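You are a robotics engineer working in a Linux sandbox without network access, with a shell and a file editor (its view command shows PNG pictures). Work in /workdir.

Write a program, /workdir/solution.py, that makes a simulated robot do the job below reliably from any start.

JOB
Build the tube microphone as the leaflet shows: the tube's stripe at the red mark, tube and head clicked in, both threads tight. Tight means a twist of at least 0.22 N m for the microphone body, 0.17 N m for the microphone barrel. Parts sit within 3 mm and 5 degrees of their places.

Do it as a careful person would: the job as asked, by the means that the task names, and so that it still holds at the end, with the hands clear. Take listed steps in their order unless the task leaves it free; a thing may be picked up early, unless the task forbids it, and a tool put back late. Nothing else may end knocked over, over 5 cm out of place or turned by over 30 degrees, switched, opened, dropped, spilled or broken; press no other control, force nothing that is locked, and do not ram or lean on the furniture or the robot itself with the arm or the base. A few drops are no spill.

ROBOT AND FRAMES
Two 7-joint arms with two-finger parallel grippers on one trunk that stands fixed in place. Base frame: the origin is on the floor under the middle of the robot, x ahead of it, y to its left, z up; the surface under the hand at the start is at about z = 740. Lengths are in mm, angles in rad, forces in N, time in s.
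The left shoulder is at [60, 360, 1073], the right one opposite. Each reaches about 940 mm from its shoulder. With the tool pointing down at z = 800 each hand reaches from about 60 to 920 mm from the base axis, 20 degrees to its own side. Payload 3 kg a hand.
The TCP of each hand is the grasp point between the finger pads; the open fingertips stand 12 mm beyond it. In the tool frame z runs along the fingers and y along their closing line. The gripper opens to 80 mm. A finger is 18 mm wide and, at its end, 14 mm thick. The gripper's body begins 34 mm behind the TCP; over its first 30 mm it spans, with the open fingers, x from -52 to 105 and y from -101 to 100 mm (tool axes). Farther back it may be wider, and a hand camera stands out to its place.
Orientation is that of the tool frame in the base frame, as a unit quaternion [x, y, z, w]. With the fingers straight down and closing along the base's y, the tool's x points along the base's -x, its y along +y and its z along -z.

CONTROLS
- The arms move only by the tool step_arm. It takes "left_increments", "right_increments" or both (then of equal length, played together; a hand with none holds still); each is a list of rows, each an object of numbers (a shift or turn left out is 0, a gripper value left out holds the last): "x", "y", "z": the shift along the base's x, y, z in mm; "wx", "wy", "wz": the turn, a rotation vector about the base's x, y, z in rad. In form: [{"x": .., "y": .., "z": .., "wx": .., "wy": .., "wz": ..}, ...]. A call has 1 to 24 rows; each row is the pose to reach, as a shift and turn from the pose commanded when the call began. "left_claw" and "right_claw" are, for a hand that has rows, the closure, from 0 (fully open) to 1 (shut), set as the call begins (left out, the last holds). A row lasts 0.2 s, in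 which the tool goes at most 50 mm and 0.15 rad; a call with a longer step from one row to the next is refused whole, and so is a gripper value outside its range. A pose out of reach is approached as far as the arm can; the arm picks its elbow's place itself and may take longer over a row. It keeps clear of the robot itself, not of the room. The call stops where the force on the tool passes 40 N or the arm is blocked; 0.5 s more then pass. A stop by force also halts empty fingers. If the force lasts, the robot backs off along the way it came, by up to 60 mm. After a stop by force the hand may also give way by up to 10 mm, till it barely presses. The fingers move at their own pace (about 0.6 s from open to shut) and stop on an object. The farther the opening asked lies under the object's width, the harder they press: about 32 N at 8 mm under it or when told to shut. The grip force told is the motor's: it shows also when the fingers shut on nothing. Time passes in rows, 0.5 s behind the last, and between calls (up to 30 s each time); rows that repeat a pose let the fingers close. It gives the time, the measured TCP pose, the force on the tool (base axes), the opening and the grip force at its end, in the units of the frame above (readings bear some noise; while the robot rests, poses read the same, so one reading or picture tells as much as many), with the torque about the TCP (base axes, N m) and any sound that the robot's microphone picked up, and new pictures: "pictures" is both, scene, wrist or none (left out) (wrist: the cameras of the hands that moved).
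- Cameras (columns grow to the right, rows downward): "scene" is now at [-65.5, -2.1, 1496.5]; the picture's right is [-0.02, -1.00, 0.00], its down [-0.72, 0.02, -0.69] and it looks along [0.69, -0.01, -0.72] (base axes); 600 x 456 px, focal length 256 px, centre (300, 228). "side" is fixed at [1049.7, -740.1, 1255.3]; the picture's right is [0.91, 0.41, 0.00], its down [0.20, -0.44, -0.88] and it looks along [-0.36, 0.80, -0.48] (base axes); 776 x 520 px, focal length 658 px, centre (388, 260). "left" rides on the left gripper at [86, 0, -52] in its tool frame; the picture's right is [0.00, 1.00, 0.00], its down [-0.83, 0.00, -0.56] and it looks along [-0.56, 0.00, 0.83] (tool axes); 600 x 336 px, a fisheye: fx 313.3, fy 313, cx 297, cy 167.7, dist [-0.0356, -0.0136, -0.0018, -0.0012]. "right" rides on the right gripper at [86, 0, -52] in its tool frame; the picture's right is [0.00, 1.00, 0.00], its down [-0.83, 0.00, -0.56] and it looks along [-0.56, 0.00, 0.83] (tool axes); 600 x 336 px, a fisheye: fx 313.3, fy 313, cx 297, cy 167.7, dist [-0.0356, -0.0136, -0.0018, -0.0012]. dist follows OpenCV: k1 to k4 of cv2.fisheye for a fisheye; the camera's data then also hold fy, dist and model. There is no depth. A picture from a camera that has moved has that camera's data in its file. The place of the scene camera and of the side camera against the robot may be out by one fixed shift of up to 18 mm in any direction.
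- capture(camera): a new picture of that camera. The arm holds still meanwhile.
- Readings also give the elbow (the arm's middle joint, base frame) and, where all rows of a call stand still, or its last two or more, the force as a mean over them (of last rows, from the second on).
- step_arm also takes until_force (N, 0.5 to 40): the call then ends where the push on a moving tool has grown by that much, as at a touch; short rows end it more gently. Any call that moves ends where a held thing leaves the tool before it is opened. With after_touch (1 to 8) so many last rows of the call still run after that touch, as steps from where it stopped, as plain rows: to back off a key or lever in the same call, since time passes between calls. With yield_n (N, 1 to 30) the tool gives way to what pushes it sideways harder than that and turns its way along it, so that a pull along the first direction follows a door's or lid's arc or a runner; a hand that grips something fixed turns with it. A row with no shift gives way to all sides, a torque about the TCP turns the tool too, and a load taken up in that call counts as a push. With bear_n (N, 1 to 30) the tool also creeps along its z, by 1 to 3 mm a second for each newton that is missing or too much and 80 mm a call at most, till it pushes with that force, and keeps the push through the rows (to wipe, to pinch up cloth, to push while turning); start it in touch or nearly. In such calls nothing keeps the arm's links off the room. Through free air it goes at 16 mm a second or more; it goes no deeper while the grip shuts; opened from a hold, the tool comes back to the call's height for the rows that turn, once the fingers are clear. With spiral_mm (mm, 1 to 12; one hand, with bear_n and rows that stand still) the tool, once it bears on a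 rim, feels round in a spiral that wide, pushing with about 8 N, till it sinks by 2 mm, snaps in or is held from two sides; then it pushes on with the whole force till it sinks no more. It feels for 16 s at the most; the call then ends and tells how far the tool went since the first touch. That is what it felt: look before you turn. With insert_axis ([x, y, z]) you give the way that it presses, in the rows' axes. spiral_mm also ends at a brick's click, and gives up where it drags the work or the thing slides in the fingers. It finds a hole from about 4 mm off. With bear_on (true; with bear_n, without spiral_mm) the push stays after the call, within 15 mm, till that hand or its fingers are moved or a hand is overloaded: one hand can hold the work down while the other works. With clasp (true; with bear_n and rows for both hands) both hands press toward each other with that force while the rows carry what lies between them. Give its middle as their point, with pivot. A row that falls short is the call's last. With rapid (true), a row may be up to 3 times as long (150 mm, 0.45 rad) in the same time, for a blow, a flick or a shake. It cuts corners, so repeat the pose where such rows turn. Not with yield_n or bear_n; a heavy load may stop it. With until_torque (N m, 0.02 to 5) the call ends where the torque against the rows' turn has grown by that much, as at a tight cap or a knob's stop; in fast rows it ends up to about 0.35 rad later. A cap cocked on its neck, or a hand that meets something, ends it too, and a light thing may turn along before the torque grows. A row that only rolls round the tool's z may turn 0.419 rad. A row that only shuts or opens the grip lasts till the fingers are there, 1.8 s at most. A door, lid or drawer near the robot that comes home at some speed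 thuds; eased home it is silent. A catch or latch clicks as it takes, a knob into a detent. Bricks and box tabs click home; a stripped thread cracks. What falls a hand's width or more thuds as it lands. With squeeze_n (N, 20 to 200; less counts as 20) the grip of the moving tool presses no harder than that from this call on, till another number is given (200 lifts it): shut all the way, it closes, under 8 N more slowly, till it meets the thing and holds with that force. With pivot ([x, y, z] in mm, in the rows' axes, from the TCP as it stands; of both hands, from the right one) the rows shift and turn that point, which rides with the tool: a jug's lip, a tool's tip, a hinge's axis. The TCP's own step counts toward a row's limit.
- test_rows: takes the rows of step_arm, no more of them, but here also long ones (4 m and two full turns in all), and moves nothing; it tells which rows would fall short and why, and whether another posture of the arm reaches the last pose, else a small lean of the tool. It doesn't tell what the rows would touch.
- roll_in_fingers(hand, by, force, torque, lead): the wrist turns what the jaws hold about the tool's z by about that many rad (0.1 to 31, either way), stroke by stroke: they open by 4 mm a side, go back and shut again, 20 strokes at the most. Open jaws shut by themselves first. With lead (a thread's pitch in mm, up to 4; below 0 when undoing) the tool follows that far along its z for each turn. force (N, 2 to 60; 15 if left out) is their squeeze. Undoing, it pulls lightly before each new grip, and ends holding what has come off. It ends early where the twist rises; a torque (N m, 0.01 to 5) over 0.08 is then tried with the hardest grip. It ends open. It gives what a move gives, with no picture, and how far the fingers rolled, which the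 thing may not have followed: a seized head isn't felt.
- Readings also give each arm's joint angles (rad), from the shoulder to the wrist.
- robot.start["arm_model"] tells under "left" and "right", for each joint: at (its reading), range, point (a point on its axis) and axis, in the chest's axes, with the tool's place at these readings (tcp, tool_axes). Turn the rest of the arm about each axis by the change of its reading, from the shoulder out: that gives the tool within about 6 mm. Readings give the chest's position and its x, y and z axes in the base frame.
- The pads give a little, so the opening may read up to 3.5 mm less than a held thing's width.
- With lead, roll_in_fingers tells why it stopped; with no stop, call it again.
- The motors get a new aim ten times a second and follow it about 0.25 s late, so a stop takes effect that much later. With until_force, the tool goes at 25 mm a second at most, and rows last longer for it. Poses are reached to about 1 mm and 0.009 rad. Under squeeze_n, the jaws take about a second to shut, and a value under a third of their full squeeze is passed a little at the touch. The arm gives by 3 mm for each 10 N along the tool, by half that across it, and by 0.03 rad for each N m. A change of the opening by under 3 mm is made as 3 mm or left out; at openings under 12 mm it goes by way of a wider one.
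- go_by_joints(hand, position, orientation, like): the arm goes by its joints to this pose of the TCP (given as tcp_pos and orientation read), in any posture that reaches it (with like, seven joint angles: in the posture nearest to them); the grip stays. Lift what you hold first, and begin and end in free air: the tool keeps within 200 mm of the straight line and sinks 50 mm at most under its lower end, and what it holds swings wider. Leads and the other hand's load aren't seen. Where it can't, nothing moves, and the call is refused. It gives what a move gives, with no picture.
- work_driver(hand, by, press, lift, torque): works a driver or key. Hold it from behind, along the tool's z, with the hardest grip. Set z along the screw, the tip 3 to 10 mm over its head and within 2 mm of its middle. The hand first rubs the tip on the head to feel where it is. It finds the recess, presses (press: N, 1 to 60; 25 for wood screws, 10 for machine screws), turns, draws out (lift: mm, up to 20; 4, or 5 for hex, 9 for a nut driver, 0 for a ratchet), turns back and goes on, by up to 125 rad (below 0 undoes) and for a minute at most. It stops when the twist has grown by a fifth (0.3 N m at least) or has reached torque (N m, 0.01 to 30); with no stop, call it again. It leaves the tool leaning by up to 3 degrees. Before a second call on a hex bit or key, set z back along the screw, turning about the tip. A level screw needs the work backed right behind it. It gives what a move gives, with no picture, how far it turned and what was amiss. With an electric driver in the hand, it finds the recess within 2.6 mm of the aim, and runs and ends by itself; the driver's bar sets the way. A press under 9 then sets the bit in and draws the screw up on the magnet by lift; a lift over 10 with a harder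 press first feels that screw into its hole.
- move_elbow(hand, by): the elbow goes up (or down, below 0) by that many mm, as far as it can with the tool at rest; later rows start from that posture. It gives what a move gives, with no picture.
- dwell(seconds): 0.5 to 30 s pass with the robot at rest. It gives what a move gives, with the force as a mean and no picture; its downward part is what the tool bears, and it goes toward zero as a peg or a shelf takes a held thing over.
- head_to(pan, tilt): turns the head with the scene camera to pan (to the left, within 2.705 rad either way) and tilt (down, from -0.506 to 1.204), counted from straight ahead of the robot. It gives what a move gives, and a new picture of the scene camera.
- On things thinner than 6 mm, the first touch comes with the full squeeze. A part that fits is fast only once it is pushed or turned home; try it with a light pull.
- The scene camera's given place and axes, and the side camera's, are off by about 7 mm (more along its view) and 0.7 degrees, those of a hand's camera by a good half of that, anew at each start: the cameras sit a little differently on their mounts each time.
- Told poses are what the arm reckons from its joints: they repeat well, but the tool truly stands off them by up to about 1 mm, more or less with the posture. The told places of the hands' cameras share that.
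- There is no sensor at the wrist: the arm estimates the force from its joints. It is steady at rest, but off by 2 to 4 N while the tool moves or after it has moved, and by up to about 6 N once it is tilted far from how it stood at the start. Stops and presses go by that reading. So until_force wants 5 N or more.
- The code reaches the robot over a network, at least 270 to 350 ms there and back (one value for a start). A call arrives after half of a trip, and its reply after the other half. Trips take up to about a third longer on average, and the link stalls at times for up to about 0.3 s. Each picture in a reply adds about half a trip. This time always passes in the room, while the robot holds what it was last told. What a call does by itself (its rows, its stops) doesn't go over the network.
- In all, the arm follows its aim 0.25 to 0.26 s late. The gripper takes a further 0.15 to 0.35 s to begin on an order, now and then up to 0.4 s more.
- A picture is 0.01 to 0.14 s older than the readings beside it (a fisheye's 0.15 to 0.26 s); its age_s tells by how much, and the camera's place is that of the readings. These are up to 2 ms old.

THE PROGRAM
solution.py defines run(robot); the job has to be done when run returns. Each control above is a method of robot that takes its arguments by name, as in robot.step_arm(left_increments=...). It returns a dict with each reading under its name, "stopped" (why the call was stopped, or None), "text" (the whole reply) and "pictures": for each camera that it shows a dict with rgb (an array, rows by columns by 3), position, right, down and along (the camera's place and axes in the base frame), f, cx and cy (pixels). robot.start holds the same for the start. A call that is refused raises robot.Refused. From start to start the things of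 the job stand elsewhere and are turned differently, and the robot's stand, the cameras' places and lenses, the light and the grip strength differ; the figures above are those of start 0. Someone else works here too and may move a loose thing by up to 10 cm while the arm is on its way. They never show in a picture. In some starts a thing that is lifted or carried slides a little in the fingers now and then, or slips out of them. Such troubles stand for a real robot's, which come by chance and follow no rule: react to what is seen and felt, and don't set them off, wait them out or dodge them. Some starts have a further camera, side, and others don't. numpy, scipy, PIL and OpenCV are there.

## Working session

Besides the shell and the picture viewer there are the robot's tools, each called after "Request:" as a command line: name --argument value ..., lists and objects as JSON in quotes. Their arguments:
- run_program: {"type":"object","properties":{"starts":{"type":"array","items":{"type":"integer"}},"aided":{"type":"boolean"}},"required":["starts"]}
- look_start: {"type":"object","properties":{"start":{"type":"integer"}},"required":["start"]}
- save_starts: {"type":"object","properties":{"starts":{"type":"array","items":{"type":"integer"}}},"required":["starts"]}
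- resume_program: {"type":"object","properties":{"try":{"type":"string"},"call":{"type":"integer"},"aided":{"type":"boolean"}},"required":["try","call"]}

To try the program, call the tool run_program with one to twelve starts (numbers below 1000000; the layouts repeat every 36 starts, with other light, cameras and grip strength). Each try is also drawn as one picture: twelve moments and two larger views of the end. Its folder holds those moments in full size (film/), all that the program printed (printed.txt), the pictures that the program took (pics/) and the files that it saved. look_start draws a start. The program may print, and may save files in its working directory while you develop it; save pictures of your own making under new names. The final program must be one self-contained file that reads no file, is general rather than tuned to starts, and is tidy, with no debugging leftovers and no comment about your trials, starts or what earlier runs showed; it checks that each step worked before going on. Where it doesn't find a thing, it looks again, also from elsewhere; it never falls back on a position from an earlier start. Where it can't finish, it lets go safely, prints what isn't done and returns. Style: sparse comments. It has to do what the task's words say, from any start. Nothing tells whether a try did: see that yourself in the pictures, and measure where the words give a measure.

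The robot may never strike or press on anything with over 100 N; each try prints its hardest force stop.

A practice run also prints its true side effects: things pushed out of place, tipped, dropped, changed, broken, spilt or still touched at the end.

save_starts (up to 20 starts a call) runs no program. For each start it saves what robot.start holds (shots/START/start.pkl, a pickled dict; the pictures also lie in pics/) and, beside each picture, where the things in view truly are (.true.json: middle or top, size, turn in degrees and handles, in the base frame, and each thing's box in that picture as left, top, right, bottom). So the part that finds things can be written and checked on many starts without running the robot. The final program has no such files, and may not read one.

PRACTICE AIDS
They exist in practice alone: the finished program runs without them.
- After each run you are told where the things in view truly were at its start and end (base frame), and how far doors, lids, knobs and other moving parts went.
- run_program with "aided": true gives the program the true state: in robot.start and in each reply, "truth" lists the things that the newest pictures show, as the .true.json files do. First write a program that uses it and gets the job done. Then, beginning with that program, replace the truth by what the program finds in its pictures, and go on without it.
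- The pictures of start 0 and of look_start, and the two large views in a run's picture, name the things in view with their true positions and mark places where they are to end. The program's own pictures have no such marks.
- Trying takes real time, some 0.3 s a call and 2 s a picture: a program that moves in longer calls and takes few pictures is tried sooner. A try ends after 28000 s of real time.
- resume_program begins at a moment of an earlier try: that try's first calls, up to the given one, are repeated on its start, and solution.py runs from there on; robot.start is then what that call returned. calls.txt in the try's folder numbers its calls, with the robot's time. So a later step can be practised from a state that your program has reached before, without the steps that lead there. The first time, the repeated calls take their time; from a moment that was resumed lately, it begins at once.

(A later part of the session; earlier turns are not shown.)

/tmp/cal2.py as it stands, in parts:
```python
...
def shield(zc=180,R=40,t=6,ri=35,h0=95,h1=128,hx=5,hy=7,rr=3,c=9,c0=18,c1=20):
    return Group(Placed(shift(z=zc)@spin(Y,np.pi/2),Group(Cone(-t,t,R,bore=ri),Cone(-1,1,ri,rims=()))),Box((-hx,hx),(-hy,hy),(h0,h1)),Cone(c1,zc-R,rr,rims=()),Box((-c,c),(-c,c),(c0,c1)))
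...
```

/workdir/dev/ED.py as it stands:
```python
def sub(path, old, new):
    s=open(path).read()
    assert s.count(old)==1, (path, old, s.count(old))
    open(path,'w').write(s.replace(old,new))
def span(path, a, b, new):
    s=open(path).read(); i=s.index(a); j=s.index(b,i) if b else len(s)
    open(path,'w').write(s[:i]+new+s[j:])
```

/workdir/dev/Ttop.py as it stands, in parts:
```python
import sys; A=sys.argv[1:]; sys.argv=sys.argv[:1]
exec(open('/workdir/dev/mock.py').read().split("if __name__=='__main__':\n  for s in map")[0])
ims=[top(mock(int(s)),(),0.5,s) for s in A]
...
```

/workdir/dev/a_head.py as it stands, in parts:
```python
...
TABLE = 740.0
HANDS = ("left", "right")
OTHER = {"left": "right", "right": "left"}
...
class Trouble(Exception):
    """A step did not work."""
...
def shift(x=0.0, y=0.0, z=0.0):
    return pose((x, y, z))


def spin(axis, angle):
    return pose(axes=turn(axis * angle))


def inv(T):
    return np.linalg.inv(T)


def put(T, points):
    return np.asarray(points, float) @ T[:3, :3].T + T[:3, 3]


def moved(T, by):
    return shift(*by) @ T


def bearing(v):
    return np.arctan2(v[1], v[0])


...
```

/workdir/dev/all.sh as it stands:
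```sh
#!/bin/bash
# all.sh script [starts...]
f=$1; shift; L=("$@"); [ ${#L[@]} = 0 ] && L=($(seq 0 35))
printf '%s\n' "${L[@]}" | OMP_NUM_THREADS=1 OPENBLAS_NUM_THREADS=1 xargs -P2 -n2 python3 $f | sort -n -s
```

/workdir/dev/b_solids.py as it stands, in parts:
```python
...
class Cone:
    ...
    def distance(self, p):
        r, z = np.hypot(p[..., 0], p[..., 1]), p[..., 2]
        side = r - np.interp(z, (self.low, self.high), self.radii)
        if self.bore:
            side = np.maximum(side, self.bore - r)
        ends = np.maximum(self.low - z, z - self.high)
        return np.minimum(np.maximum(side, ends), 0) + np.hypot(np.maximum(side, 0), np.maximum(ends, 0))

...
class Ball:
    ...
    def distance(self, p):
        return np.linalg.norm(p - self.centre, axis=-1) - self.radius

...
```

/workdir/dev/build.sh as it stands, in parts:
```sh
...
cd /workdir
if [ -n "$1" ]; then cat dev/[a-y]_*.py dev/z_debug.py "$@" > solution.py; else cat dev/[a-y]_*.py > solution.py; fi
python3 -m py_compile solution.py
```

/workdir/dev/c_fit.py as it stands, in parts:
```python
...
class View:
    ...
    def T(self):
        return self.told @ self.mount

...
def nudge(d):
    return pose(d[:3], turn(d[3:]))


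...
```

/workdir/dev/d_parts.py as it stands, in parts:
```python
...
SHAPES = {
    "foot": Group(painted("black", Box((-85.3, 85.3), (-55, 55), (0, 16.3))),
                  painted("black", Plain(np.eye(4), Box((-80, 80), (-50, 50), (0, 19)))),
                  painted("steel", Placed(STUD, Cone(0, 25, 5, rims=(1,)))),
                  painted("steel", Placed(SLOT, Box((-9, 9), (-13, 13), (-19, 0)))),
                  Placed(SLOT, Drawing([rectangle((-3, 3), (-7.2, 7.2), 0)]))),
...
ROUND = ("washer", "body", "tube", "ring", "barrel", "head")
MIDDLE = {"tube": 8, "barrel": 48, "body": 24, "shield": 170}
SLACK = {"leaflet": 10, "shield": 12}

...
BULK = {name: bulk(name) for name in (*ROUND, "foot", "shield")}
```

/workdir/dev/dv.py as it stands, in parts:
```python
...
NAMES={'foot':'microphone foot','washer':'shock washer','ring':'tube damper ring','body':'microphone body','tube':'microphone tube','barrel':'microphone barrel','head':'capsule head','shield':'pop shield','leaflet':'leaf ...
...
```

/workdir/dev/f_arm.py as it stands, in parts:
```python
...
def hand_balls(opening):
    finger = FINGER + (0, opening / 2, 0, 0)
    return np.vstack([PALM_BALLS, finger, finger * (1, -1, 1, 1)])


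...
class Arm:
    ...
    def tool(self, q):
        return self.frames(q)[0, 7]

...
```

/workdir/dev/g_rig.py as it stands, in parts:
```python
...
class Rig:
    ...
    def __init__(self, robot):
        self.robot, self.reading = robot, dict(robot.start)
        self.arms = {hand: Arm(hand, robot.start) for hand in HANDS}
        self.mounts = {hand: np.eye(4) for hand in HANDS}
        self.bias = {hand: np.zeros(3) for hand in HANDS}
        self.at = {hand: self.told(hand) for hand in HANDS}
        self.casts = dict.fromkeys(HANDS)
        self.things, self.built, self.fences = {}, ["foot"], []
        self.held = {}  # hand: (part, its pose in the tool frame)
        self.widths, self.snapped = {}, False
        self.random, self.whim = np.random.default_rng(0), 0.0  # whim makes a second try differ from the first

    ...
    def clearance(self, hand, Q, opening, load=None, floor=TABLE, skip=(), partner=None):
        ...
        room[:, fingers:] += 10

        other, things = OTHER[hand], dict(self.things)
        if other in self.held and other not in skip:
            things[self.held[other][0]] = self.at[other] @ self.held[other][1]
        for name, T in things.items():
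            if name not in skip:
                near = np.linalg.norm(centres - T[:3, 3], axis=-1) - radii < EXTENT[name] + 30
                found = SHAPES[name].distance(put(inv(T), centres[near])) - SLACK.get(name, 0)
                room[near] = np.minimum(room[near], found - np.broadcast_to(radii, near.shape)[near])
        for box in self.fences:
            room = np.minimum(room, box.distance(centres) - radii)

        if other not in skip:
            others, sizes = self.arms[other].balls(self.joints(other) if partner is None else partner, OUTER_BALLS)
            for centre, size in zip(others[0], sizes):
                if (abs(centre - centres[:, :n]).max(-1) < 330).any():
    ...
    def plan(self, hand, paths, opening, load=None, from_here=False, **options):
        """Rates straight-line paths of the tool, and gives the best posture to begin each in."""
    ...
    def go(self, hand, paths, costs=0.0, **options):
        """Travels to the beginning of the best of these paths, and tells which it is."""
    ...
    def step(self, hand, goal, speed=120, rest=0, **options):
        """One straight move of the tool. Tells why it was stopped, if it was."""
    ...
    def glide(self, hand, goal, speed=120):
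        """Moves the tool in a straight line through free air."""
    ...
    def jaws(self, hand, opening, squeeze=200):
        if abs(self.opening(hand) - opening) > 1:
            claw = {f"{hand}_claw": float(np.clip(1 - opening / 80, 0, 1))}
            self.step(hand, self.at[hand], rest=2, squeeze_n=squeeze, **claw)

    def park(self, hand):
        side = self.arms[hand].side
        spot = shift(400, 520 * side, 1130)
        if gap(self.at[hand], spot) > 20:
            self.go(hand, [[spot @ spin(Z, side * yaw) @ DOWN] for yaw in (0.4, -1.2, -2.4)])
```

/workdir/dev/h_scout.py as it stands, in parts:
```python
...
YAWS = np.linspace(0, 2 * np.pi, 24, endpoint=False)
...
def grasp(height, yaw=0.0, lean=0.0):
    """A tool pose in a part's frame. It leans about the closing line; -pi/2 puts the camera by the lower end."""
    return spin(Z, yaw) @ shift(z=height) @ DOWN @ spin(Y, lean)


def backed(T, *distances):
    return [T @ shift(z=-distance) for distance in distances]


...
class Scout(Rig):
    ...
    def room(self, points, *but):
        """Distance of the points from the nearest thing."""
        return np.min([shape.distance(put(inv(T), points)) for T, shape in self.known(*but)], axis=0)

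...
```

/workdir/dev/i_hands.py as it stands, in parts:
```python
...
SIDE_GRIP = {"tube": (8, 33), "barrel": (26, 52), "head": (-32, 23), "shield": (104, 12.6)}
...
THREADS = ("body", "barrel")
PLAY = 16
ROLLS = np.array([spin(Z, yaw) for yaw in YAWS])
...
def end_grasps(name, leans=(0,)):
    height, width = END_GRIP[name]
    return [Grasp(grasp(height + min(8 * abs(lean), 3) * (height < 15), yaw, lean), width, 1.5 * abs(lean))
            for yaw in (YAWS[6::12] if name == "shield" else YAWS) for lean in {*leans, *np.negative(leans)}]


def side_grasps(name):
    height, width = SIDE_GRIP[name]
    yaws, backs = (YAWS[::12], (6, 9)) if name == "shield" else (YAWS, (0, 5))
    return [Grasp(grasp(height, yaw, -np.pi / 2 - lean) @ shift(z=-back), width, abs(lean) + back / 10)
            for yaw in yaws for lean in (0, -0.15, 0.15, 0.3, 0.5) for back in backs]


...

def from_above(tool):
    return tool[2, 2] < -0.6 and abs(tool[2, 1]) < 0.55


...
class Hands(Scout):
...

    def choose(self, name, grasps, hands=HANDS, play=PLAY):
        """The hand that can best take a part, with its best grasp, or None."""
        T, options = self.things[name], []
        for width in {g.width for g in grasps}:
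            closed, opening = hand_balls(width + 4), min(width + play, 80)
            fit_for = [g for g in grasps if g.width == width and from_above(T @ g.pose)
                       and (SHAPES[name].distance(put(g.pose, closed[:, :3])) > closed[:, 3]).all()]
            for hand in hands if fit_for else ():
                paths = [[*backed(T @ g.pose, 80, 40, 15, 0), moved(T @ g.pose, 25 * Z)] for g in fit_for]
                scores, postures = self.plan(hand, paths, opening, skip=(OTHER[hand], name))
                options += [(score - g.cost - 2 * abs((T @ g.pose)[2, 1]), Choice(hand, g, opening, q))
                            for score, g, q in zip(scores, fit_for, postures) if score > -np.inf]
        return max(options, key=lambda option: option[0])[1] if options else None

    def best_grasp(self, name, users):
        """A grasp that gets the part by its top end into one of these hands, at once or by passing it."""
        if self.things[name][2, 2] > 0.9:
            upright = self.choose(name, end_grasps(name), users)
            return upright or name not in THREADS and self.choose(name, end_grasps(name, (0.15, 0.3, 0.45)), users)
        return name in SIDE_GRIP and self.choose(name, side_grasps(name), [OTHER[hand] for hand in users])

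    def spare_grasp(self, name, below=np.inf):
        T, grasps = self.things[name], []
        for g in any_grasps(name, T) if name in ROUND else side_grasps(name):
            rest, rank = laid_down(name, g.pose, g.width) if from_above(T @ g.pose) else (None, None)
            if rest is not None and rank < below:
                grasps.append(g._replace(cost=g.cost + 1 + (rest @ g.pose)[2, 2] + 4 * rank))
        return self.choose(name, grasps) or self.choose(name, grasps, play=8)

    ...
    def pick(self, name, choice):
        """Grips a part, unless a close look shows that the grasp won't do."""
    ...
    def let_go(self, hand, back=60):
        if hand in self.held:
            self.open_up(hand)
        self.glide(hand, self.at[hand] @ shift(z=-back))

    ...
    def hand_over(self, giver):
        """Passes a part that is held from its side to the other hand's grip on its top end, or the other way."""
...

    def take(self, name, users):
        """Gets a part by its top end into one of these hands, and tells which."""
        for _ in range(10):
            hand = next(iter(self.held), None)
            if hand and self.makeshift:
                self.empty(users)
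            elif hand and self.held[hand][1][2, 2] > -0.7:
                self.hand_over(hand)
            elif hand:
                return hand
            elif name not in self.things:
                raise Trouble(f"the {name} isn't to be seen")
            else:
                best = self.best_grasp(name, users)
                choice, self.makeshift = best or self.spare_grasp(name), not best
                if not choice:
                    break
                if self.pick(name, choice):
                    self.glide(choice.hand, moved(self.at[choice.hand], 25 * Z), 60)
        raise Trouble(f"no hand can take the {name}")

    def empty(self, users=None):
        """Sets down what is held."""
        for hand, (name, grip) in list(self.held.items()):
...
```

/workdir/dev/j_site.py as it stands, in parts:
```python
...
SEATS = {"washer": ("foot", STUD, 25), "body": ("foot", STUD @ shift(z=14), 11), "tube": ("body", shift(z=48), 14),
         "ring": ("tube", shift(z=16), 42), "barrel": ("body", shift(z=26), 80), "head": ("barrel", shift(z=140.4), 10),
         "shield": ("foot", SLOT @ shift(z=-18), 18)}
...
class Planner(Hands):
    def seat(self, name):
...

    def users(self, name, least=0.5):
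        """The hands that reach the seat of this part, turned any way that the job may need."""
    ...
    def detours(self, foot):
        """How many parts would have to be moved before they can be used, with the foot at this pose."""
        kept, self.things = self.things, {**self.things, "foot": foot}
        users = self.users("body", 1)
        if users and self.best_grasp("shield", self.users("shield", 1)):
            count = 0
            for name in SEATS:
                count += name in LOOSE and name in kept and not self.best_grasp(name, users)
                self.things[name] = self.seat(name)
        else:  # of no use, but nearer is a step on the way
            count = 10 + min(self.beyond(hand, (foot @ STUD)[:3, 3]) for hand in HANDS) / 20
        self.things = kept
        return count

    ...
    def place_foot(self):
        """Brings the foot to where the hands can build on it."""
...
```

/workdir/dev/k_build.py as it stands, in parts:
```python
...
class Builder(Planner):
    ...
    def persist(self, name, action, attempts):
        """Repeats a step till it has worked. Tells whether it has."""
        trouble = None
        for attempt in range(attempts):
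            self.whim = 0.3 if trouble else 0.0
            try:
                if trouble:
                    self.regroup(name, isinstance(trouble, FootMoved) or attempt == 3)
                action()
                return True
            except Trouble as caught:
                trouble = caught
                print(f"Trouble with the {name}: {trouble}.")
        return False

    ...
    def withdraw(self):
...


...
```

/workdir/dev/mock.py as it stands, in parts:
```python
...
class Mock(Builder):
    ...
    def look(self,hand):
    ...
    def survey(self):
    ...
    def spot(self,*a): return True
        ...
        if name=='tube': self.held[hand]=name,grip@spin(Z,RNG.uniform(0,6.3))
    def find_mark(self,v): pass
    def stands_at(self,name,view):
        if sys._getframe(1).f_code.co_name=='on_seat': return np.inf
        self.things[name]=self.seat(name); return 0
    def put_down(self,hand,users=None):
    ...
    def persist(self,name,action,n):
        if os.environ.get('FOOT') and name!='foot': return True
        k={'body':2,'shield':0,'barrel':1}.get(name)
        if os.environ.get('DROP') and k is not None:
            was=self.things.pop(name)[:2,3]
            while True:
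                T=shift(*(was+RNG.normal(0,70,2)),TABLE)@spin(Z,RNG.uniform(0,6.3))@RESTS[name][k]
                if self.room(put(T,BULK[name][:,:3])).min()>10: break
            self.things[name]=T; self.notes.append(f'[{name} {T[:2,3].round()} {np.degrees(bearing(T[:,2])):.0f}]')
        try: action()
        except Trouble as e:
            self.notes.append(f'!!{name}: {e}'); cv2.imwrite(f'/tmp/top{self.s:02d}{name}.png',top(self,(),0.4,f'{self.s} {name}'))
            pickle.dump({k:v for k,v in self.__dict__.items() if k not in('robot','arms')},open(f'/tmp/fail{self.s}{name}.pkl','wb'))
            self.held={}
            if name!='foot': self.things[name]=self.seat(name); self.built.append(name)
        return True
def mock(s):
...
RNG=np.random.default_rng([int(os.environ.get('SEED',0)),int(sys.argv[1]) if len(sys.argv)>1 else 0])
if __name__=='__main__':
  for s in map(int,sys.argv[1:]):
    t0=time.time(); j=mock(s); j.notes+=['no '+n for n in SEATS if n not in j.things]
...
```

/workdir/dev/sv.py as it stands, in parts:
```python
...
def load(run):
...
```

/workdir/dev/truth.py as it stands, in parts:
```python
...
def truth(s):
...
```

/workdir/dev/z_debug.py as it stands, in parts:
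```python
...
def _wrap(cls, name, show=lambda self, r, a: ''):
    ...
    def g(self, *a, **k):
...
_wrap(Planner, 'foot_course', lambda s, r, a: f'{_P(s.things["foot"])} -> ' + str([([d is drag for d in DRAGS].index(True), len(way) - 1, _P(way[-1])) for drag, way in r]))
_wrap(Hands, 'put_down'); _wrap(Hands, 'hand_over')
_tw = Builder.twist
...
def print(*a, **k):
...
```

View /tmp/a.png

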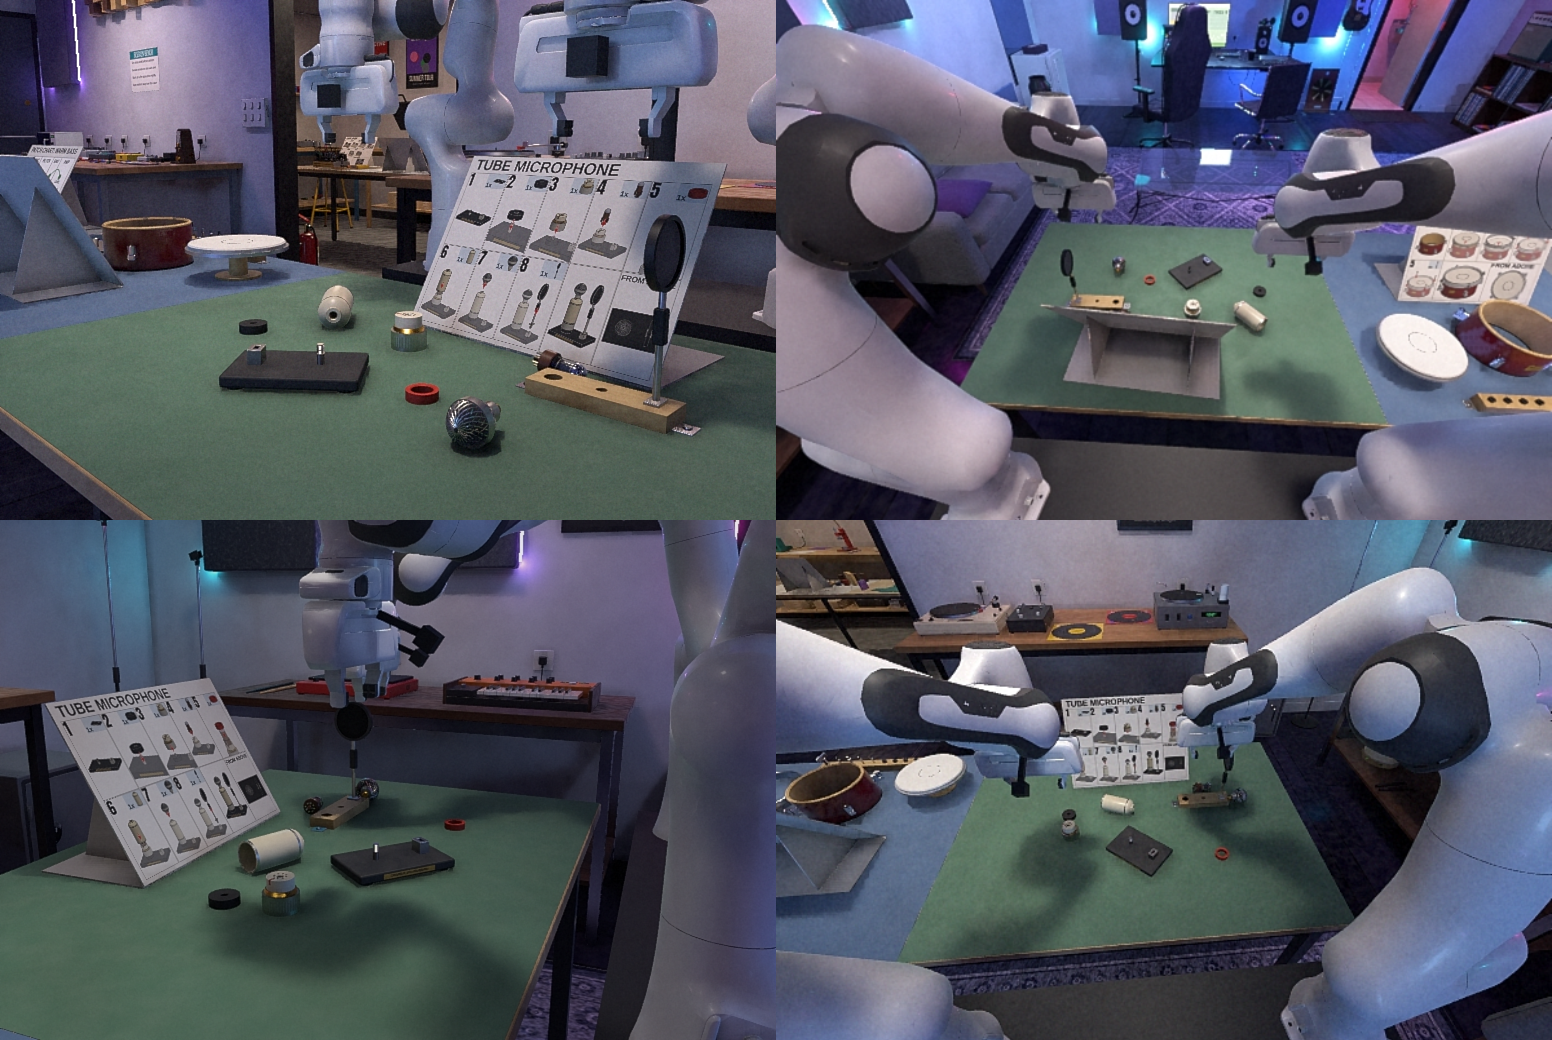

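```bash
cd /workdir/dev; cat ../runs/022_start151/printed.txt | cut -c1-200; cat ../runs/022_start145/printed.txt | cut -c1-200; diff old2/d_parts.py d_parts.py; cat e_find.py
```

```text
[190] Trouble with the barrel: the barrel isn't where it was.
[403] Trouble with the shield: the shield doesn't go on.
[414] Trouble with the shield: the shield doesn't go on.
[425] Trouble with the shield: the shield doesn't go on.
[450] Trouble with the shield: the shield doesn't go on.
[461] Trouble with the shield: the shield doesn't go on.
[472] Trouble with the shield: the shield doesn't go on.
[483] Trouble with the shield: the shield doesn't go on.
[494] Trouble with the shield: the shield doesn't go on.
[494] Stopped: the shield couldn't be put in place.
[513] Stopped: there is no room to set the shield down.
[513] Not fitted: shield.
[513] calls 513 real 1653
[35] Trouble with the foot: the foot isn't where it was.
[222] Trouble with the body: the foot isn't where it was.
[369] Trouble with the ring: the ring doesn't sit in its place.
[416] Trouble with the ring: the ring isn't to be seen.
[616] The microphone is built.
[616] calls 616 real 1492
29,31c29,31
<                                             Group(Cone(-5.2, 5.2, 39.7, bore=35), Cone(-1, 1, 35, rims=())))),
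<                     painted("black", Box((-6, 6), (-6, 6), (92, 125))), Cone(20, 140, 3.2, rims=()),
<                     Box((-9, 9), (-9, 9), (18, 20)), Box((-2, 2), (-6, 6), (0, 18))),
---
>                                             Group(Cone(-4.9, 4.9, 40, bore=35), Cone(-1, 1, 35, rims=())))),
>                     painted("black", Box((-6.3, 6.3), (-6.3, 6.3), (85, 123))), Cone(19.5, 140, 3.6, rims=()),
>                     Box((-9, 9), (-11.2, 11.2), (18, 19.5)), Plain(np.eye(4), Box((-2, 2), (-6, 6), (0, 18)))),
33c33
<                   painted("steel", Box((-71, -53), (-9, 9), (20, 22))),
---
>                   painted("steel", Box((-71, -53), (-11.2, 11.2), (20, 21.5))),


# ---------------------------------------------------------------- finding things by their colours

# Middle and spread of brightness, redness and blueness, as logarithms against the lit mat.
COLOURS = {
    "mat": ((-0.2, 0.0, 0.02), (0.6, 0.07, 0.08)),
    "black": ((-0.7, 0.22, 0.06), (0.45, 0.08, 0.09)),
    "steel": ((-0.1, 0.2, 0.14), (0.75, 0.11, 0.12)),
    "white": ((0.35, 0.24, 0.2), (0.45, 0.09, 0.13)),
    "brass": ((-0.2, 0.33, -0.25), (0.6, 0.14, 0.2)),
    "brown": ((-0.5, 0.47, -0.02), (0.5, 0.15, 0.1)),
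    "red": ((-0.4, 1.0, -0.02), (0.7, 0.33, 0.2)),
    "wood": ((0.1, 0.38, -0.07), (0.45, 0.09, 0.09)),
}
TONES = np.array([[1 / 3, 1, 0.073], [1 / 3, -1, -0.927], [1 / 3, 0, 1.073]], np.float32)
CELL = 4.0


def mat_colour(views):
    logs = np.concatenate([view.logs.reshape(-1, 3) for view in views])
    green = logs @ (-1, 2, -1)
    return np.median(logs[green > np.percentile(green, 70)], axis=0)


def likeness(view, colour):
    middle, spread = np.array(COLOURS[colour], np.float32)
    misfit = ((((view.logs - view.cast) @ TONES - middle) / spread) ** 2).sum(-1)
    return 1 / (1 + (misfit / 2.2) ** 2)


def light_at(view, place):
    """The mat's colour in the light around this place."""
    tones = (sample(view.logs, view.project(circle(45, TABLE, 2)[0] + (*place[:2], 0))) - view.cast) @ TONES
    green = np.linalg.norm(tones[:, 1:], axis=1) < 0.12
    return view.cast + (min(np.median(tones[green, 0]) + 0.2, 0) if green.sum() > 10 else 0)


def uncovered(view, things):
    """A picture that is 1 where neither the things nor the hand are seen."""
    mask = view.within(np.indices(view.size).T).astype(np.float32).copy()
    for T, shape in [*things, *view.blockers]:
        for solid in shape.solids:
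            points = put(inv(view.T) @ T, solid.outline(put(inv(T), view.eye), 6)[0])
            points = points[points[:, 2] > 5]
            if len(points) > 2:
                cv2.fillConvexPoly(mask, cv2.convexHull(view.pixels(points).round().astype(np.int32)), 0)
    return mask


def stencil(name, rest):
    """Points by colour on the top of a resting thing, and on the mat around it."""
    step = EXTENT[name] / 22
    span = np.arange(-26, 27) * step
    ys = span[span < -20] if name == "leaflet" else span  # the leaflet hides what is behind it
    grid = np.stack(np.meshgrid(span, ys, np.arange(rest[2, 3] + EXTENT[name], 0, -step / 2), indexing="ij"), -1)
    distances = np.array([solid.distance(put(inv(rest), grid)) for solid in SHAPES[name].solids])
    inside = distances.min(0) < step / 4
    covered = inside.any(2).astype(np.uint8)
    i, j = np.nonzero(covered)
    k = inside.argmax(2)[i, j]
    colours = np.array([getattr(solid, "colour", "") for solid in SHAPES[name].solids])[distances[:, i, j, k].argmin(0)]
    marks = {colour: grid[i, j, k][colours == colour] for colour in sorted(set(colours) - {""})}
    away = cv2.distanceTransform(1 - covered, cv2.DIST_L2, 5) * step
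    marks["mat"] = grid[:, :, -1][abs(away - 6 - step) <= step / 2]
    random = np.random.default_rng(0)
    return {colour: random.permutation(points)[:40] for colour, points in marks.items()}


class Search:
    """Looks for one thing in some views, leaving out what the others cover."""

    def __init__(self, name, views, others):
        self.name, self.views, self.others = name, views, others
        self.masks, self.pictures = [uncovered(view, others) for view in views], {}

    def presence(self, colour, points):
        if colour not in self.pictures:
            self.pictures[colour] = [np.dstack([likeness(view, colour) * mask, mask])
                                     for view, mask in zip(self.views, self.masks)]
        total = sum(sample(picture, view.project(points)) for view, picture in zip(self.views, self.pictures[colour]))
        return (total[..., 0] + (0.12 if colour == "mat" else 0.01)) / (total[..., 1] + 0.2)

    def match(self, T):
        """How well the colours agree with the thing resting at this pose."""
        base = shift(*T[:2, 3], TABLE)
        marks = {colour: put(base, points) for colour, points in stencil(self.name, inv(base) @ T).items()}
        if len(self.views) == 1:
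            marks = {colour: points[seen(points + 2 * Z, self.views[0].eye, [(T, SHAPES[self.name])])]
                     for colour, points in marks.items()}
        shares = [self.presence(colour, points).mean() for colour, points in marks.items() if len(points)]
        return np.prod(shares) ** (1 / len(shares))

    def guesses(self, rest, low, high):
        margin = int(1.25 * EXTENT[self.name] / CELL) + 1
        xs, ys = (np.arange(a - margin * CELL, b + margin * CELL, CELL) for a, b in zip(low, high))
        ground = np.stack(np.meshgrid(xs, ys, [TABLE], indexing="ij"), -1)[:, :, 0]
        nx, ny, storey = len(xs) - 2 * margin, len(ys) - 2 * margin, max(6, EXTENT[self.name] / 14)
        headings = np.linspace(0, 2 * np.pi, 1 if self.name in ROUND and abs(rest[2, 2]) > 0.99 else 48, endpoint=False)
        marks, scores = stencil(self.name, rest), np.ones((len(headings), nx, ny), np.float32)
        for colour, points in marks.items():
            levels = np.round(points[:, 2] / storey)
            layers = {level: self.presence(colour, ground + level * storey * Z) for level in set(levels)}
            for score, heading in zip(scores, headings):
                cells = np.round(put(spin(Z, heading), points)[:, :2] / CELL).astype(int).clip(-margin, margin) + margin
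                score *= sum(layers[level][i:i + nx, j:j + ny] for (i, j), level in zip(cells, levels)) / len(points)
        for _ in range(4):
            k, i, j = np.unravel_index(scores.argmax(), scores.shape)
            place = shift(xs[i + margin], ys[j + margin], TABLE)
            yield scores[k, i, j] ** (1 / len(marks)), place @ spin(Z, headings[k]) @ rest
            scores[abs(wrap(headings - headings[k])) < 0.7, max(i - 7, 0):i + 8, max(j - 7, 0):j + 8] = 0

    def pivot(self, T):
        return pose(put(T, MIDDLE.get(self.name, 0) * Z), turn(Z * bearing(T[:, 2])))

    def settle(self, T):
        """The pose near T that fits the edges, and its quality."""
        rise, tilt = (0.01, 1e-4) if abs(T[2, 2]) > 0.99 else (0.7, 0.25 if self.name == "head" else 0.01)
        T, share = fit(SHAPES[self.name], T, self.views, (4, 4, rise, 1e-4, tilt, 0.15), self.pivot(T), self.others)
        match = self.match(T) * (self.name != "head" or T[2, 2] < 0.5)  # else its stem would be in the table
        return T, np.sqrt(match * share * (share if len(self.views) == 1 else match))  # close up, edges tell more

    def best(self, low=(280, -680), high=(1020, 680)):
        guesses = sorted((guess for rest in RESTS[self.name] for guess in self.guesses(rest, low, high)),
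                         key=lambda guess: -guess[0])
        results = [self.settle(T) for score, T in guesses[:6] if score > 0.75 * guesses[0][0]]
        for count in (12, 2):
            T = max(results, key=second)[0]
            swings = np.linspace(0, 2 * np.pi, count if abs(T[2, 2]) < 0.99 else 1, endpoint=False)
            results += [self.settle(self.pivot(T) @ spin(Z, swing) @ inv(self.pivot(T)) @ T) for swing in swings]
        return max(results, key=second)


# ---------------------------------------------------------------- the cameras' mounts

def pads(opening):
    corners = np.array([(9, 2, 9), (9, 9.4, 9.1), (9, 9.5, -5.2), (-9, 8.9, -5.7), (-9, 0.5, -5.7), (-9, 0.5, 0.8)])
    corners[:, 1] += opening / 2
    return Group(Drawing([corners, corners * (1, -1, 1)]))


def rough_mount(views):
    """The shift of a hand's camera that lays the outline of the dark finger pads on the pictures."""
    points, tangents = pads(views[0].opening).outline(None, 1.5)
    shifts = np.stack(np.meshgrid(*[np.arange(-12, 12.1, 0.75)] * 3), -1).reshape(-1, 1, 3)
    ahead, along = (views[0].pixels(put(inv(CAMERA), p)) for p in (points, points + 0.1 * tangents))
    inward = unit(along - ahead) @ [[0, 1], [-1, 0]] * np.sign(points[:, 1:2])
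    uv = views[0].pixels(put(inv(CAMERA), points) - shifts)
    grey = np.mean([view.logs.mean(-1) for view in views], axis=0)
    steps = sample(grey, uv - 2 * inward) - sample(grey, uv + 2 * inward)
    return pose(shifts[np.clip(steps, -0.3, 0.6).mean(1).argmax(), 0])


def find_mount(views, things=()):
    """Sets the mount of a hand's camera from its open pads, and from upright things given as (pose, shape)."""
    bare = [View(view.picture, rough_mount(views) if not things else view.mount) for view in views[:2]]
    sightings = [[pads(view.opening), view.tool, [0.01] * 3 + [1e-4] * 3, [same]] for view, same in zip(views, bare)]
    sightings += [[shape, T, (5, 5, 0.01, 1e-4, 1e-4, 0.1), views] for T, shape in things]
    mount = calibrate(sightings, (5, 4, 3, 2, 2))
    for view in views:
        view.mount = mount
    return mount
```

```bash
cd /workdir/dev; cat > /tmp/e.py <<'EOF'
import sys; sys.path.insert(0,'/workdir/dev')
from ED import *
sub('i_hands.py','''def side_grasps(name):
    height, width = SIDE_GRIP[name]
''','''def side_grasps(name, leans=(0, -0.15, 0.15, 0.3, 0.5)):
    height, width = SIDE_GRIP[name]
''')
sub('i_hands.py','for yaw in yaws for lean in (0, -0.15, 0.15, 0.3, 0.5) for back in backs]','for yaw in yaws for lean in leans for back in backs]')
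sub('i_hands.py','''def from_above(tool):
    return tool[2, 2] < -0.6 and''','''def from_above(tool, steep=0.6):
    return tool[2, 2] < -steep and''')
sub('i_hands.py','hands=HANDS, play=PLAY):','hands=HANDS, play=PLAY, steep=0.6):')
sub('i_hands.py','g.width == width and from_above(T @ g.pose)','g.width == width and from_above(T @ g.pose, steep)')
span('i_hands.py','        if self.things[name][2, 2] > 0.9:\n            upright','    def spare_grasp','''        givers = [OTHER[hand] for hand in users]
        if self.things[name][2, 2] < 0.9:
            return name in SIDE_GRIP and self.choose(name, side_grasps(name), givers)
        return (self.choose(name, end_grasps(name), users)
                or name not in THREADS and self.choose(name, end_grasps(name, (0.15, 0.3, 0.45)), users)
                or name == "shield" and self.choose(name, side_grasps(name, (-0.3, -0.4, -0.5)), givers, steep=0))

''')
sub('i_hands.py','''    def take(self, name, users):''','''    def nudge(self, name):
        """Pushes a part that no grasp fits towards more room, with the fingers shut."""
        points = put(self.things[name], BULK[name][:, :3])
        middle, paths, gains = np.r_[points[:, :2].mean(0), TABLE + 17], [], []
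        for way in ROLLS[:, :3, 0]:
            rooms = [self.room(points + length * way, name).min() for length in range(0, 61, 10)]
            if name in ROUND and min(rooms) > min(rooms[0] - 1, 8) and rooms[-1] > rooms[0] + 5:
                behind = middle - (((middle - points) @ way).max() + 25) * way
                tools = [shift(*behind) @ grasp(0, yaw, lean) for yaw in YAWS for lean in (0, -0.3, 0.3)]
                paths += [[*backed(T, 80, 0), moved(T, 35 * way), *backed(moved(T, 70 * way), 0, 80)] for T in tools]
                gains += [rooms[-1] / 30 - T[2, 2] for T in tools]
        rate = lambda hand: (self.plan(hand, paths, 0, skip=(OTHER[hand], name))[0] + gains).max()
        if not paths or max(map(rate, HANDS)) == -np.inf:
            raise Trouble(f"no hand can take the {name}")
        hand = max(HANDS, key=rate)
        self.park(OTHER[hand])
        self.jaws(hand, 0)
        _, begin, _, end, _ = paths[self.go(hand, paths, -np.array(gains), skip=(name,))]
        self.glide(hand, begin @ shift(z=-30))
        if not self.step(hand, begin, 25, until_force=8):
            self.step(hand, end, 20, until_force=10)
        self.things[name] = moved(self.things[name], 0.7 * (self.at[hand] - begin)[:3, 3] * (1, 1, 0))
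        self.let_go(hand, 80)
        self.jaws(hand, 80)
        self.spot(name, self.look(hand))

    def take(self, name, users):''')
sub('i_hands.py','''                if not choice:
                    break
                if self.pick(name, choice):''','''                if not choice:
                    self.nudge(name)
                elif self.pick(name, choice):''')
sub('j_site.py','''        if users and self.best_grasp("shield", self.users("shield", 1)):
            count = 0
''','''        shield = users and self.best_grasp("shield", self.users("shield", 1))
        if shield:
            count = int(shield.grasp.width == SIDE_GRIP["shield"][1])
''')
sub('d_parts.py','"shield": 12}','"shield": 9}')
sub('mock.py',"    def find_mark(self,v): pass\n","    def find_mark(self,v): pass\n    def nudge(self,n): T=self.things[n]; super().nudge(n); self.notes.append(f'nudge {n} {(self.things[n]-T)[:2,3].round()}')\n    def hand_over(self,h): self.notes+=['pass shield']*(self.held[h][0]=='shield'); super().hand_over(h)\n")
sub('z_debug.py',"_wrap(Hands, 'put_down');","_wrap(Hands, 'nudge'); _wrap(Hands, 'put_down');")
EOF
python3 /tmp/e.py; time ./all.sh mock.py 21 22 24 16 18 19 29 30
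```

```text
16 45 322 d10.0(13s) | Bt-10 | Bs-7 | d2.0(17s) | fetch head | pass shield
18 21 250 d10.0(7s) | Bt-4 | d0.0(2s)
19 24 271 d10.0(8s) | Bt+4 | d1.0(2s) | fetch barrel
21 25 224 d2.0(12s) | Bs-1 | Bt-7 | d1.0(2s) | !!tube: no hand can take the tube
22 15 253 d1.0(2s) | fetch head
24 40 292 d10.0(12s) | Ss-2 | d2.0(15s) | fetch barrel | pass shield
29 17 263 d10.0(3s) | St+3 | Bt-2 | d0.0(2s)
30 22 294 d10.0(6s) | Bs-1 | d2.0(2s) | fetch tube | fetch head
real	2m6.169s
user	3m28.856s
sys	0m1.506s
```

```bash
cd /workdir/dev; cat > Ttube.py <<'EOF'
import sys; A=sys.argv[1:]; sys.argv=sys.argv[:1]
exec(open('/workdir/dev/mock.py').read().split("if __name__=='__main__':\n  for s in map")[0])
j=mock(21); self=j; name='tube'
for n in ('washer','body'): j.things.pop(n,None)
points = put(self.things[name], BULK[name][:, :3]); middle=np.r_[points[:, :2].mean(0), TABLE + 17]; print(middle,len(points))
for way in ROLLS[:, :3, 0]:
    rooms = np.array([self.room(points + length * way, name).min() for length in range(0, 61, 10)])
    behind = middle - (((middle - points) @ way).max() + 25) * way
    tools = [shift(*behind) @ grasp(0, yaw, lean) for yaw in YAWS for lean in (0, -0.3, 0.3)]
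    paths = [[*backed(T, 80, 0), moved(T, 35 * way), *backed(moved(T, 70 * way), 0, 80)] for T in tools]
    print(way.round(2),rooms.round(),behind.round(),[(self.plan('left', np.array(paths)[:,a:b], 0, skip=('right', name))[0]>-9).sum() for a,b in((0,1),(1,2),(2,3),(3,4),(4,5),(0,5))])
EOF
python3 Ttube.py
```

```text
[539.7  190.27 757.  ] 49
[1. 0. 0.] [ 8.  0. -4. -6. -6. -7. -7.] [490. 190. 757.] [np.int64(10), np.int64(0), np.int64(3), np.int64(0), np.int64(55), np.int64(0)]
[0.97 0.26 0.  ] [ 8.  1. -6. -7. -7. -7. -7.] [497. 179. 757.] [np.int64(12), np.int64(0), np.int64(3), np.int64(0), np.int64(48), np.int64(0)]
[0.87 0.5  0.  ] [ 8.  1. -7. -8. -8. -8. -8.] [507. 172. 757.] [np.int64(16), np.int64(0), np.int64(5), np.int64(0), np.int64(42), np.int64(0)]
[0.71 0.71 0.  ] [ 8. -1. -7. -8. -8. -8. -8.] [512. 163. 757.] [np.int64(21), np.int64(0), np.int64(5), np.int64(0), np.int64(31), np.int64(0)]
[0.5  0.87 0.  ] [ 8. -0. -5. -8. -8. -8. -8.] [518. 153. 757.] [np.int64(24), np.int64(2), np.int64(5), np.int64(3), np.int64(28), np.int64(0)]
[0.26 0.97 0.  ] [ 8.  2. -1. -3. -6. -8. -8.] [526. 141. 757.] [np.int64(31), np.int64(3), np.int64(5), np.int64(8), np.int64(38), np.int64(2)]
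[0. 1. 0.] [8. 5. 5. 2. 2. 2. 2.] [540. 132. 757.] [np.int64(48), np.int64(8), np.int64(6), np.int64(6), np.int64(36), np.int64(5)]
[-0.26  0.97  0.  ] [ 8.  7. 10. 10.  8.  5.  2.] [556. 129. 757.] [np.int64(58), np.int64(16), np.int64(13), np.int64(5), np.int64(34), np.int64(5)]
[-0.5   0.87  0.  ] [ 8. 10.  9.  4. -0. -1. -2.] [573. 133. 757.] [np.int64(59), np.int64(29), np.int64(15), np.int64(5), np.int64(36), np.int64(5)]
[-0.71  0.71  0.  ] [ 8. 12.  6. -1. -1. -2. -2.] [586. 144. 757.] [np.int64(63), np.int64(50), np.int64(18), np.int64(5), np.int64(34), np.int64(5)]
[-0.87  0.5   0.  ] [ 8. 11.  3. -2. -2. -2. -2.] [593. 159. 757.] [np.int64(71), np.int64(60), np.int64(0), np.int64(3), np.int64(32), np.int64(0)]
[-0.97  0.26  0.  ] [ 8. 10.  2. -1. -2. -1. -2.] [594. 176. 757.] [np.int64(69), np.int64(2), np.int64(0), np.int64(3), np.int64(27), np.int64(0)]
[-1.  0.  0.] [ 8. 10.  2. -1. -2. -2. -2.] [588. 190. 757.] [np.int64(65), np.int64(0), np.int64(7), np.int64(1), np.int64(20), np.int64(0)]
[-0.97 -0.26  0.  ] [ 8. 11.  3. -1. -2. -2. -2.] [580. 201. 757.] [np.int64(45), np.int64(0), np.int64(11), np.int64(0), np.int64(21), np.int64(0)]
[-0.87 -0.5   0.  ] [ 8. 12.  5. -1. -2. -2. -2.] [572. 209. 757.] [np.int64(44), np.int64(0), np.int64(6), np.int64(0), np.int64(20), np.int64(0)]
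[-0.71 -0.71  0.  ] [ 8. 13.  8.  2. -2. -2. -2.] [568. 218. 757.] [np.int64(29), np.int64(0), np.int64(8), np.int64(2), np.int64(22), np.int64(0)]
[-0.5  -0.87  0.  ] [ 8. 15. 11.  8.  4. -0. -2.] [563. 230. 757.] [np.int64(22), np.int64(0), np.int64(8), np.int64(3), np.int64(31), np.int64(0)]
[-0.26 -0.97  0.  ] [ 8. 15. 16. 14. 12. 11.  9.] [553. 240. 757.] [np.int64(15), np.int64(0), np.int64(8), np.int64(5), np.int64(38), np.int64(0)]
[-0. -1.  0.] [ 8. 13. 19. 21. 21. 22. 23.] [540. 245. 757.] [np.int64(9), np.int64(0), np.int64(4), np.int64(6), np.int64(48), np.int64(0)]
[ 0.26 -0.97  0.  ] [ 8. 11. 15. 18. 21. 25. 30.] [525. 244. 757.] [np.int64(6), np.int64(0), np.int64(3), np.int64(8), np.int64(47), np.int64(0)]
[ 0.5  -0.87  0.  ] [ 8.  9. 10. 11. 11. 12. 18.] [512. 238. 757.] [np.int64(3), np.int64(0), np.int64(3), np.int64(13), np.int64(49), np.int64(0)]
[ 0.71 -0.71  0.  ] [8. 6. 5. 3. 2. 1. 8.] [501. 229. 757.] [np.int64(6), np.int64(0), np.int64(3), np.int64(13), np.int64(48), np.int64(0)]
[ 0.87 -0.5   0.  ] [ 8.  4. -0. -3. -6. -7. -5.] [492. 218. 757.] [np.int64(6), np.int64(0), np.int64(2), np.int64(11), np.int64(50), np.int64(0)]
[ 0.97 -0.26  0.  ] [ 8.  1. -3. -5. -6. -7. -7.] [488. 204. 757.] [np.int64(10), np.int64(0), np.int64(2), np.int64(1), np.int64(51), np.int64(0)]
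```

```bash
cd /workdir/dev; cat > /tmp/e.py <<'EOF'
import sys; sys.path.insert(0,'/workdir/dev')
from ED import *
span('i_hands.py','    def nudge(self, name):','        rate = lambda hand: (self.plan(hand, paths, 0','''    def pushes(self, name, way):
        """Paths on which the shut fingers come down just behind a part, and push it this way."""
        T, balls = self.things[name], hand_balls(0)
        for x, y, yaw, lean, roll in self.random.uniform(-1, 1, (200, 5)) * (8, 8, np.pi, 0.4, 0.3):
            tool = shift(*put(T, BULK[name][:, :3]).mean(0)[:2] + (x, y), TABLE + 18) @ grasp(0, yaw, lean) @ spin(X, roll)
            while (SHAPES[name].distance(put(inv(T) @ tool, balls[:, :3])) - balls[:, 3]).min() < 5:
                tool = moved(tool, -4 * way)
            yield [*backed(tool, 80, 0), moved(tool, 30 * way), *backed(moved(tool, 60 * way), 0, 80)]

    def nudge(self, name):
        """Pushes a part that no grasp fits towards more room."""
        points, paths, gains = put(self.things[name], BULK[name][:, :3]), [], []
        for way in ROLLS[:, :3, 0] if name in ROUND else ():
            rooms = [self.room(points + length * way, name).min() for length in range(0, 61, 10)]
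            if min(rooms) > min(rooms[0] - 1, 8) and rooms[-1] > rooms[0] + 5:
                paths += self.pushes(name, way)
                gains += [rooms[-1] / 30 - 3 * path[0][2, 2] for path in paths[len(gains):]]
''')
span('i_hands.py','        rate = lambda hand: (self.plan(hand, paths, 0','        self.park(OTHER[hand])\n        self.jaws(hand, 0)','''        rates = {hand: (self.plan(hand, paths, 0, skip=(OTHER[hand], name))[0] + gains).max() for hand in HANDS if paths}
        hand, rate = max(rates.items(), key=second, default=(None, -np.inf))
        if rate == -np.inf:
            raise Trouble(f"no hand can take the {name}")
''')
EOF
python3 /tmp/e.py; time ./all.sh mock.py 21
```

```text
21 28 224 d2.0(12s) | Bs-1 | Bt-7 | d1.0(2s) | !!tube: no hand can take the tube
real	0m28.296s
user	0m27.784s
sys	0m0.271s
```

```bash
cd /workdir/dev; cat > Ttube.py <<'EOF'
import sys; A=sys.argv[1:]; sys.argv=sys.argv[:1]
exec(open('/workdir/dev/mock.py').read().split("if __name__=='__main__':\n  for s in map")[0])
j=mock(21); self=j; name='tube'
for n in ('washer','body'): j.things.pop(n,None)
for way in ROLLS[17:21, :3, 0]:
    paths=np.array(list(j.pushes(name,way)))
    print(way.round(2),paths[:,1,:3,3].mean(0).round(),[int((self.plan('left', paths[:,a:b], 0, skip=('right', name))[0]>-9).sum()) for a,b in((0,1),(1,2),(2,3),(3,4),(4,5),(0,5))])
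    for sk in ('leaflet','rack','shield'): print('   no',sk,int((self.plan('left', paths[:,1:2], 0, skip=('right', name,sk))[0]>-9).sum()))
EOF
python3 Ttube.py
```

```text
[-0.26 -0.97  0.  ] [553. 238. 758.] [51, 1, 10, 11, 87, 0]
   no leaflet 40
   no rack 5
   no shield 10
[-0. -1.  0.] [539. 242. 758.] [39, 1, 14, 20, 100, 1]
   no leaflet 87
   no rack 1
   no shield 21
[ 0.26 -0.97  0.  ] [526. 245. 758.] [25, 0, 9, 19, 90, 0]
   no leaflet 84
   no rack 0
   no shield 5
[ 0.5  -0.87  0.  ] [511. 240. 758.] [19, 0, 1, 16, 94, 0]
   no leaflet 119
   no rack 0
   no shield 0
```

```bash
cd /workdir/dev; cat > /tmp/e.py <<'EOF'
import sys; sys.path.insert(0,'/workdir/dev')
from ED import *
sub('d_parts.py','"shield": 9}','"shield": 12}')
sub('g_rig.py','- SLACK.get(name, 0)','- self.caution * SLACK.get(name, 0)')
sub('g_rig.py','''        self.random, self.whim = np''','''        self.caution = 1.0  # share of the usual berth that the tall things get
        self.random, self.whim = np''')
sub('i_hands.py','''                if not choice:
                    self.nudge(name)''','''                if not choice and self.caution == 1:
                    self.caution = 0.4
                elif not choice:
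                    self.nudge(name)''')
sub('i_hands.py','''        for _ in range(10):
            hand = next(iter(self.held), None)''','''        for _ in range(14):
            hand = next(iter(self.held), None)''')
sub('k_build.py','self.whim = 0.3 if trouble else 0.0','self.caution, self.whim = 1.0, 0.3 if trouble else 0.0')
sub('mock.py',"        try: action()\n","        self.caution=1\n        try: action(); self.notes+=['daring '+name]*(self.caution<1)\n")
EOF
python3 /tmp/e.py; time ./all.sh mock.py 21 22; cat dv.py | head -40; python3 - <<'EOF'
import glob,pickle,numpy as np,sys
exec(open('/workdir/dev/dv.py').read())
for f in sorted(glob.glob('/workdir/runs/022_*/cp_*_foot.pkl')):
    st=pickle.load(open(f,'rb')); s=int(f.split('start')[1].split('/')[0])%36; t=truth(s)
    for n in('leaflet','shield'):
        T=st['things'][n]; k=t[NAMES[n]]; print(s,n,(T[:2,3]-k['centre'][:2]).round(1),round(np.degrees(bearing(T[:,0]))-k['yaw'],1),end=' | ')
    print()
EOF
```

```text
21 32 272 d2.0(12s) | Bs-1 | Bt-7 | d1.0(2s) | nudge tube [  0. -42.] | daring tube
22 16 258 d2.0(2s) | daring tube | fetch head
import sys,glob,pickle,json,os
sys.path.insert(0,'/workdir/dev')
from mont import *
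from truth import truth,start
for _f in sorted(glob.glob('/workdir/dev/[a-y]_*.py')): exec(compile(open(_f).read(),_f,'exec'))
np.set_printoptions(precision=2,suppress=True,linewidth=170)
def draw(v,things,s=3,box=None,gamma=0.6,others=()):
    im=(255*(v.picture['rgb'][...,::-1]/255)**gamma).astype('uint8')
    uvs=[v.project(put(T,visible_outline(v,sh,T,others)[0])) for T,sh in things]
    if box is None: x0,y0,x1,y1=0,0,*v.size
    elif isinstance(box,int):
        c=v.project(things[0][0][:3,3]) if not len(uvs[0]) else (uvs[0].min(0)+uvs[0].max(0))/2
        x0=int(np.clip(c[0]-box/2,0,v.size[0]-box)); y0=int(np.clip(c[1]-box/2,0,v.size[1]-box)); x1,y1=x0+box,y0+box
    else: x0,y0,x1,y1=box
    im=cv2.resize(im[y0:y1,x0:x1],None,fx=s,fy=s,interpolation=cv2.INTER_CUBIC)
    for uv in uvs:
        for u in uv: cv2.circle(im,tuple(int(k) for k in ((u-(x0,y0)+.5)*s-.5)*16),12,(0,255,255),-1,cv2.LINE_AA,4)
    return im
from scipy.optimize import minimize
d2r=np.radians
def survey_views(start_no):
    f=sorted(glob.glob(f'/workdir/runs/*start{start_no}/survey.pkl'))[-1]
    V={'left':[],'right':[],'scene':[]}
    for h,p,o in pickle.load(open(f,'rb')):
        v=View(p); v.hand=h
        if h!='scene': v.tool=v.told@inv(CAMERA); v.blockers=[(v.tool,hand_solid(o))]; v.opening=o
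        V[h].append(v)
    return V
def tpose(t,dyaw=0): return shift(t['centre'][0],t['centre'][1],740)@spin(Z,d2r(t['yaw']+dyaw))
def edge_score(shape,T,views,w=0.6):
    s=[]
    for v in views:
        p,n=visible_outline(v,shape,T)
        if len(p):
            uv=v.project(put(T,p)); s.append(np.sqrt(np.minimum(contrast(sample(v.logs,uv+w*n)-sample(v.logs,uv-w*n)),0.3)))
    return np.concatenate(s).mean() if s else 0
def tune(make,params,items,span=2.0,rounds=2,keys=None):
    """items: [[T,views,freedom]]"""
    params=dict(params)
    for r in range(rounds):
0 leaflet [ 2.  -0.3] -0.1 | 0 shield [-0.2  0.7] -180.0 | 
1 leaflet [3.2 0.8] 0.5 | 1 shield [-0.5 -0. ] -180.2 | 
3 leaflet [1.  1.9] -0.3 | 3 shield [-1.   1.2] -180.3 | 
4 leaflet [ 4.1 -0.7] 0.2 | 4 shield [-0.3 -0.1] -180.1 | 
6 leaflet [-0.8 -0.1] 0.3 | 6 shield [ 0.9 -0.2] 180.3 | 
7 leaflet [ 2.4 -0.4] 0.1 | 7 shield [ 1.  -0.7] -180.2 | 
8 leaflet [ 1.3 -1.1] 0.3 | 8 shield [ 0.3 -1.4] 179.9 | 
9 leaflet [0.5 0.5] -0.0 | 9 shield [-1.8  0.9] -180.4 | 
real	0m49.237s
user	0m48.652s
sys	0m0.307s
```

```bash
cd /workdir/dev; cat > Tput.py <<'EOF'
import sys; A=sys.argv[1:]; sys.argv=sys.argv[:1]
exec(open('/workdir/dev/mock.py').read().split("if __name__=='__main__':\n  for s in map")[0])
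for s in map(int,A):
    j=mock(s); j.survey(); out=[]
    j.place_foot()
    for n in SEATS:
        try:
            st={k:copy.deepcopy(v) for k,v in j.__dict__.items() if k not in('robot','arms')} if 0 else None
            j.caution=1; h=j.take(n,j.users(n))
            import copy; st={k:copy.deepcopy(v) for k,v in j.__dict__.items() if k not in('robot','arms')}
            try: j.empty(); j.withdraw()
            except Trouble as e: out.append(f'{n}: {e}')
            j.__dict__.update(st); j.held={}
        except Trouble as e: out.append(f'take {n}: {e}')
        j.things[n]=j.seat(n); j.built.append(n)
    print(s,out,flush=True)
EOF
time ./all.sh Tput.py 2 6 7 8 10 11 13 14 17 23 27 33
```

```text
2 ['shield: there is no room to set the shield down']
6 ['shield: there is no room to set the shield down']
7 ['shield: there is no room to set the shield down']
8 ['shield: there is no room to set the shield down']
10 ['shield: there is no room to set the shield down']
11 ['shield: there is no room to set the shield down']
13 ['shield: there is no room to set the shield down']
14 ['shield: there is no room to set the shield down']
17 ['shield: there is no room to set the shield down']
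23 ['shield: there is no room to set the shield down']
27 ['shield: there is no room to set the shield down']
33 ['shield: there is no room to set the shield down']
real	2m10.045s
user	4m4.279s
sys	0m2.722s
```

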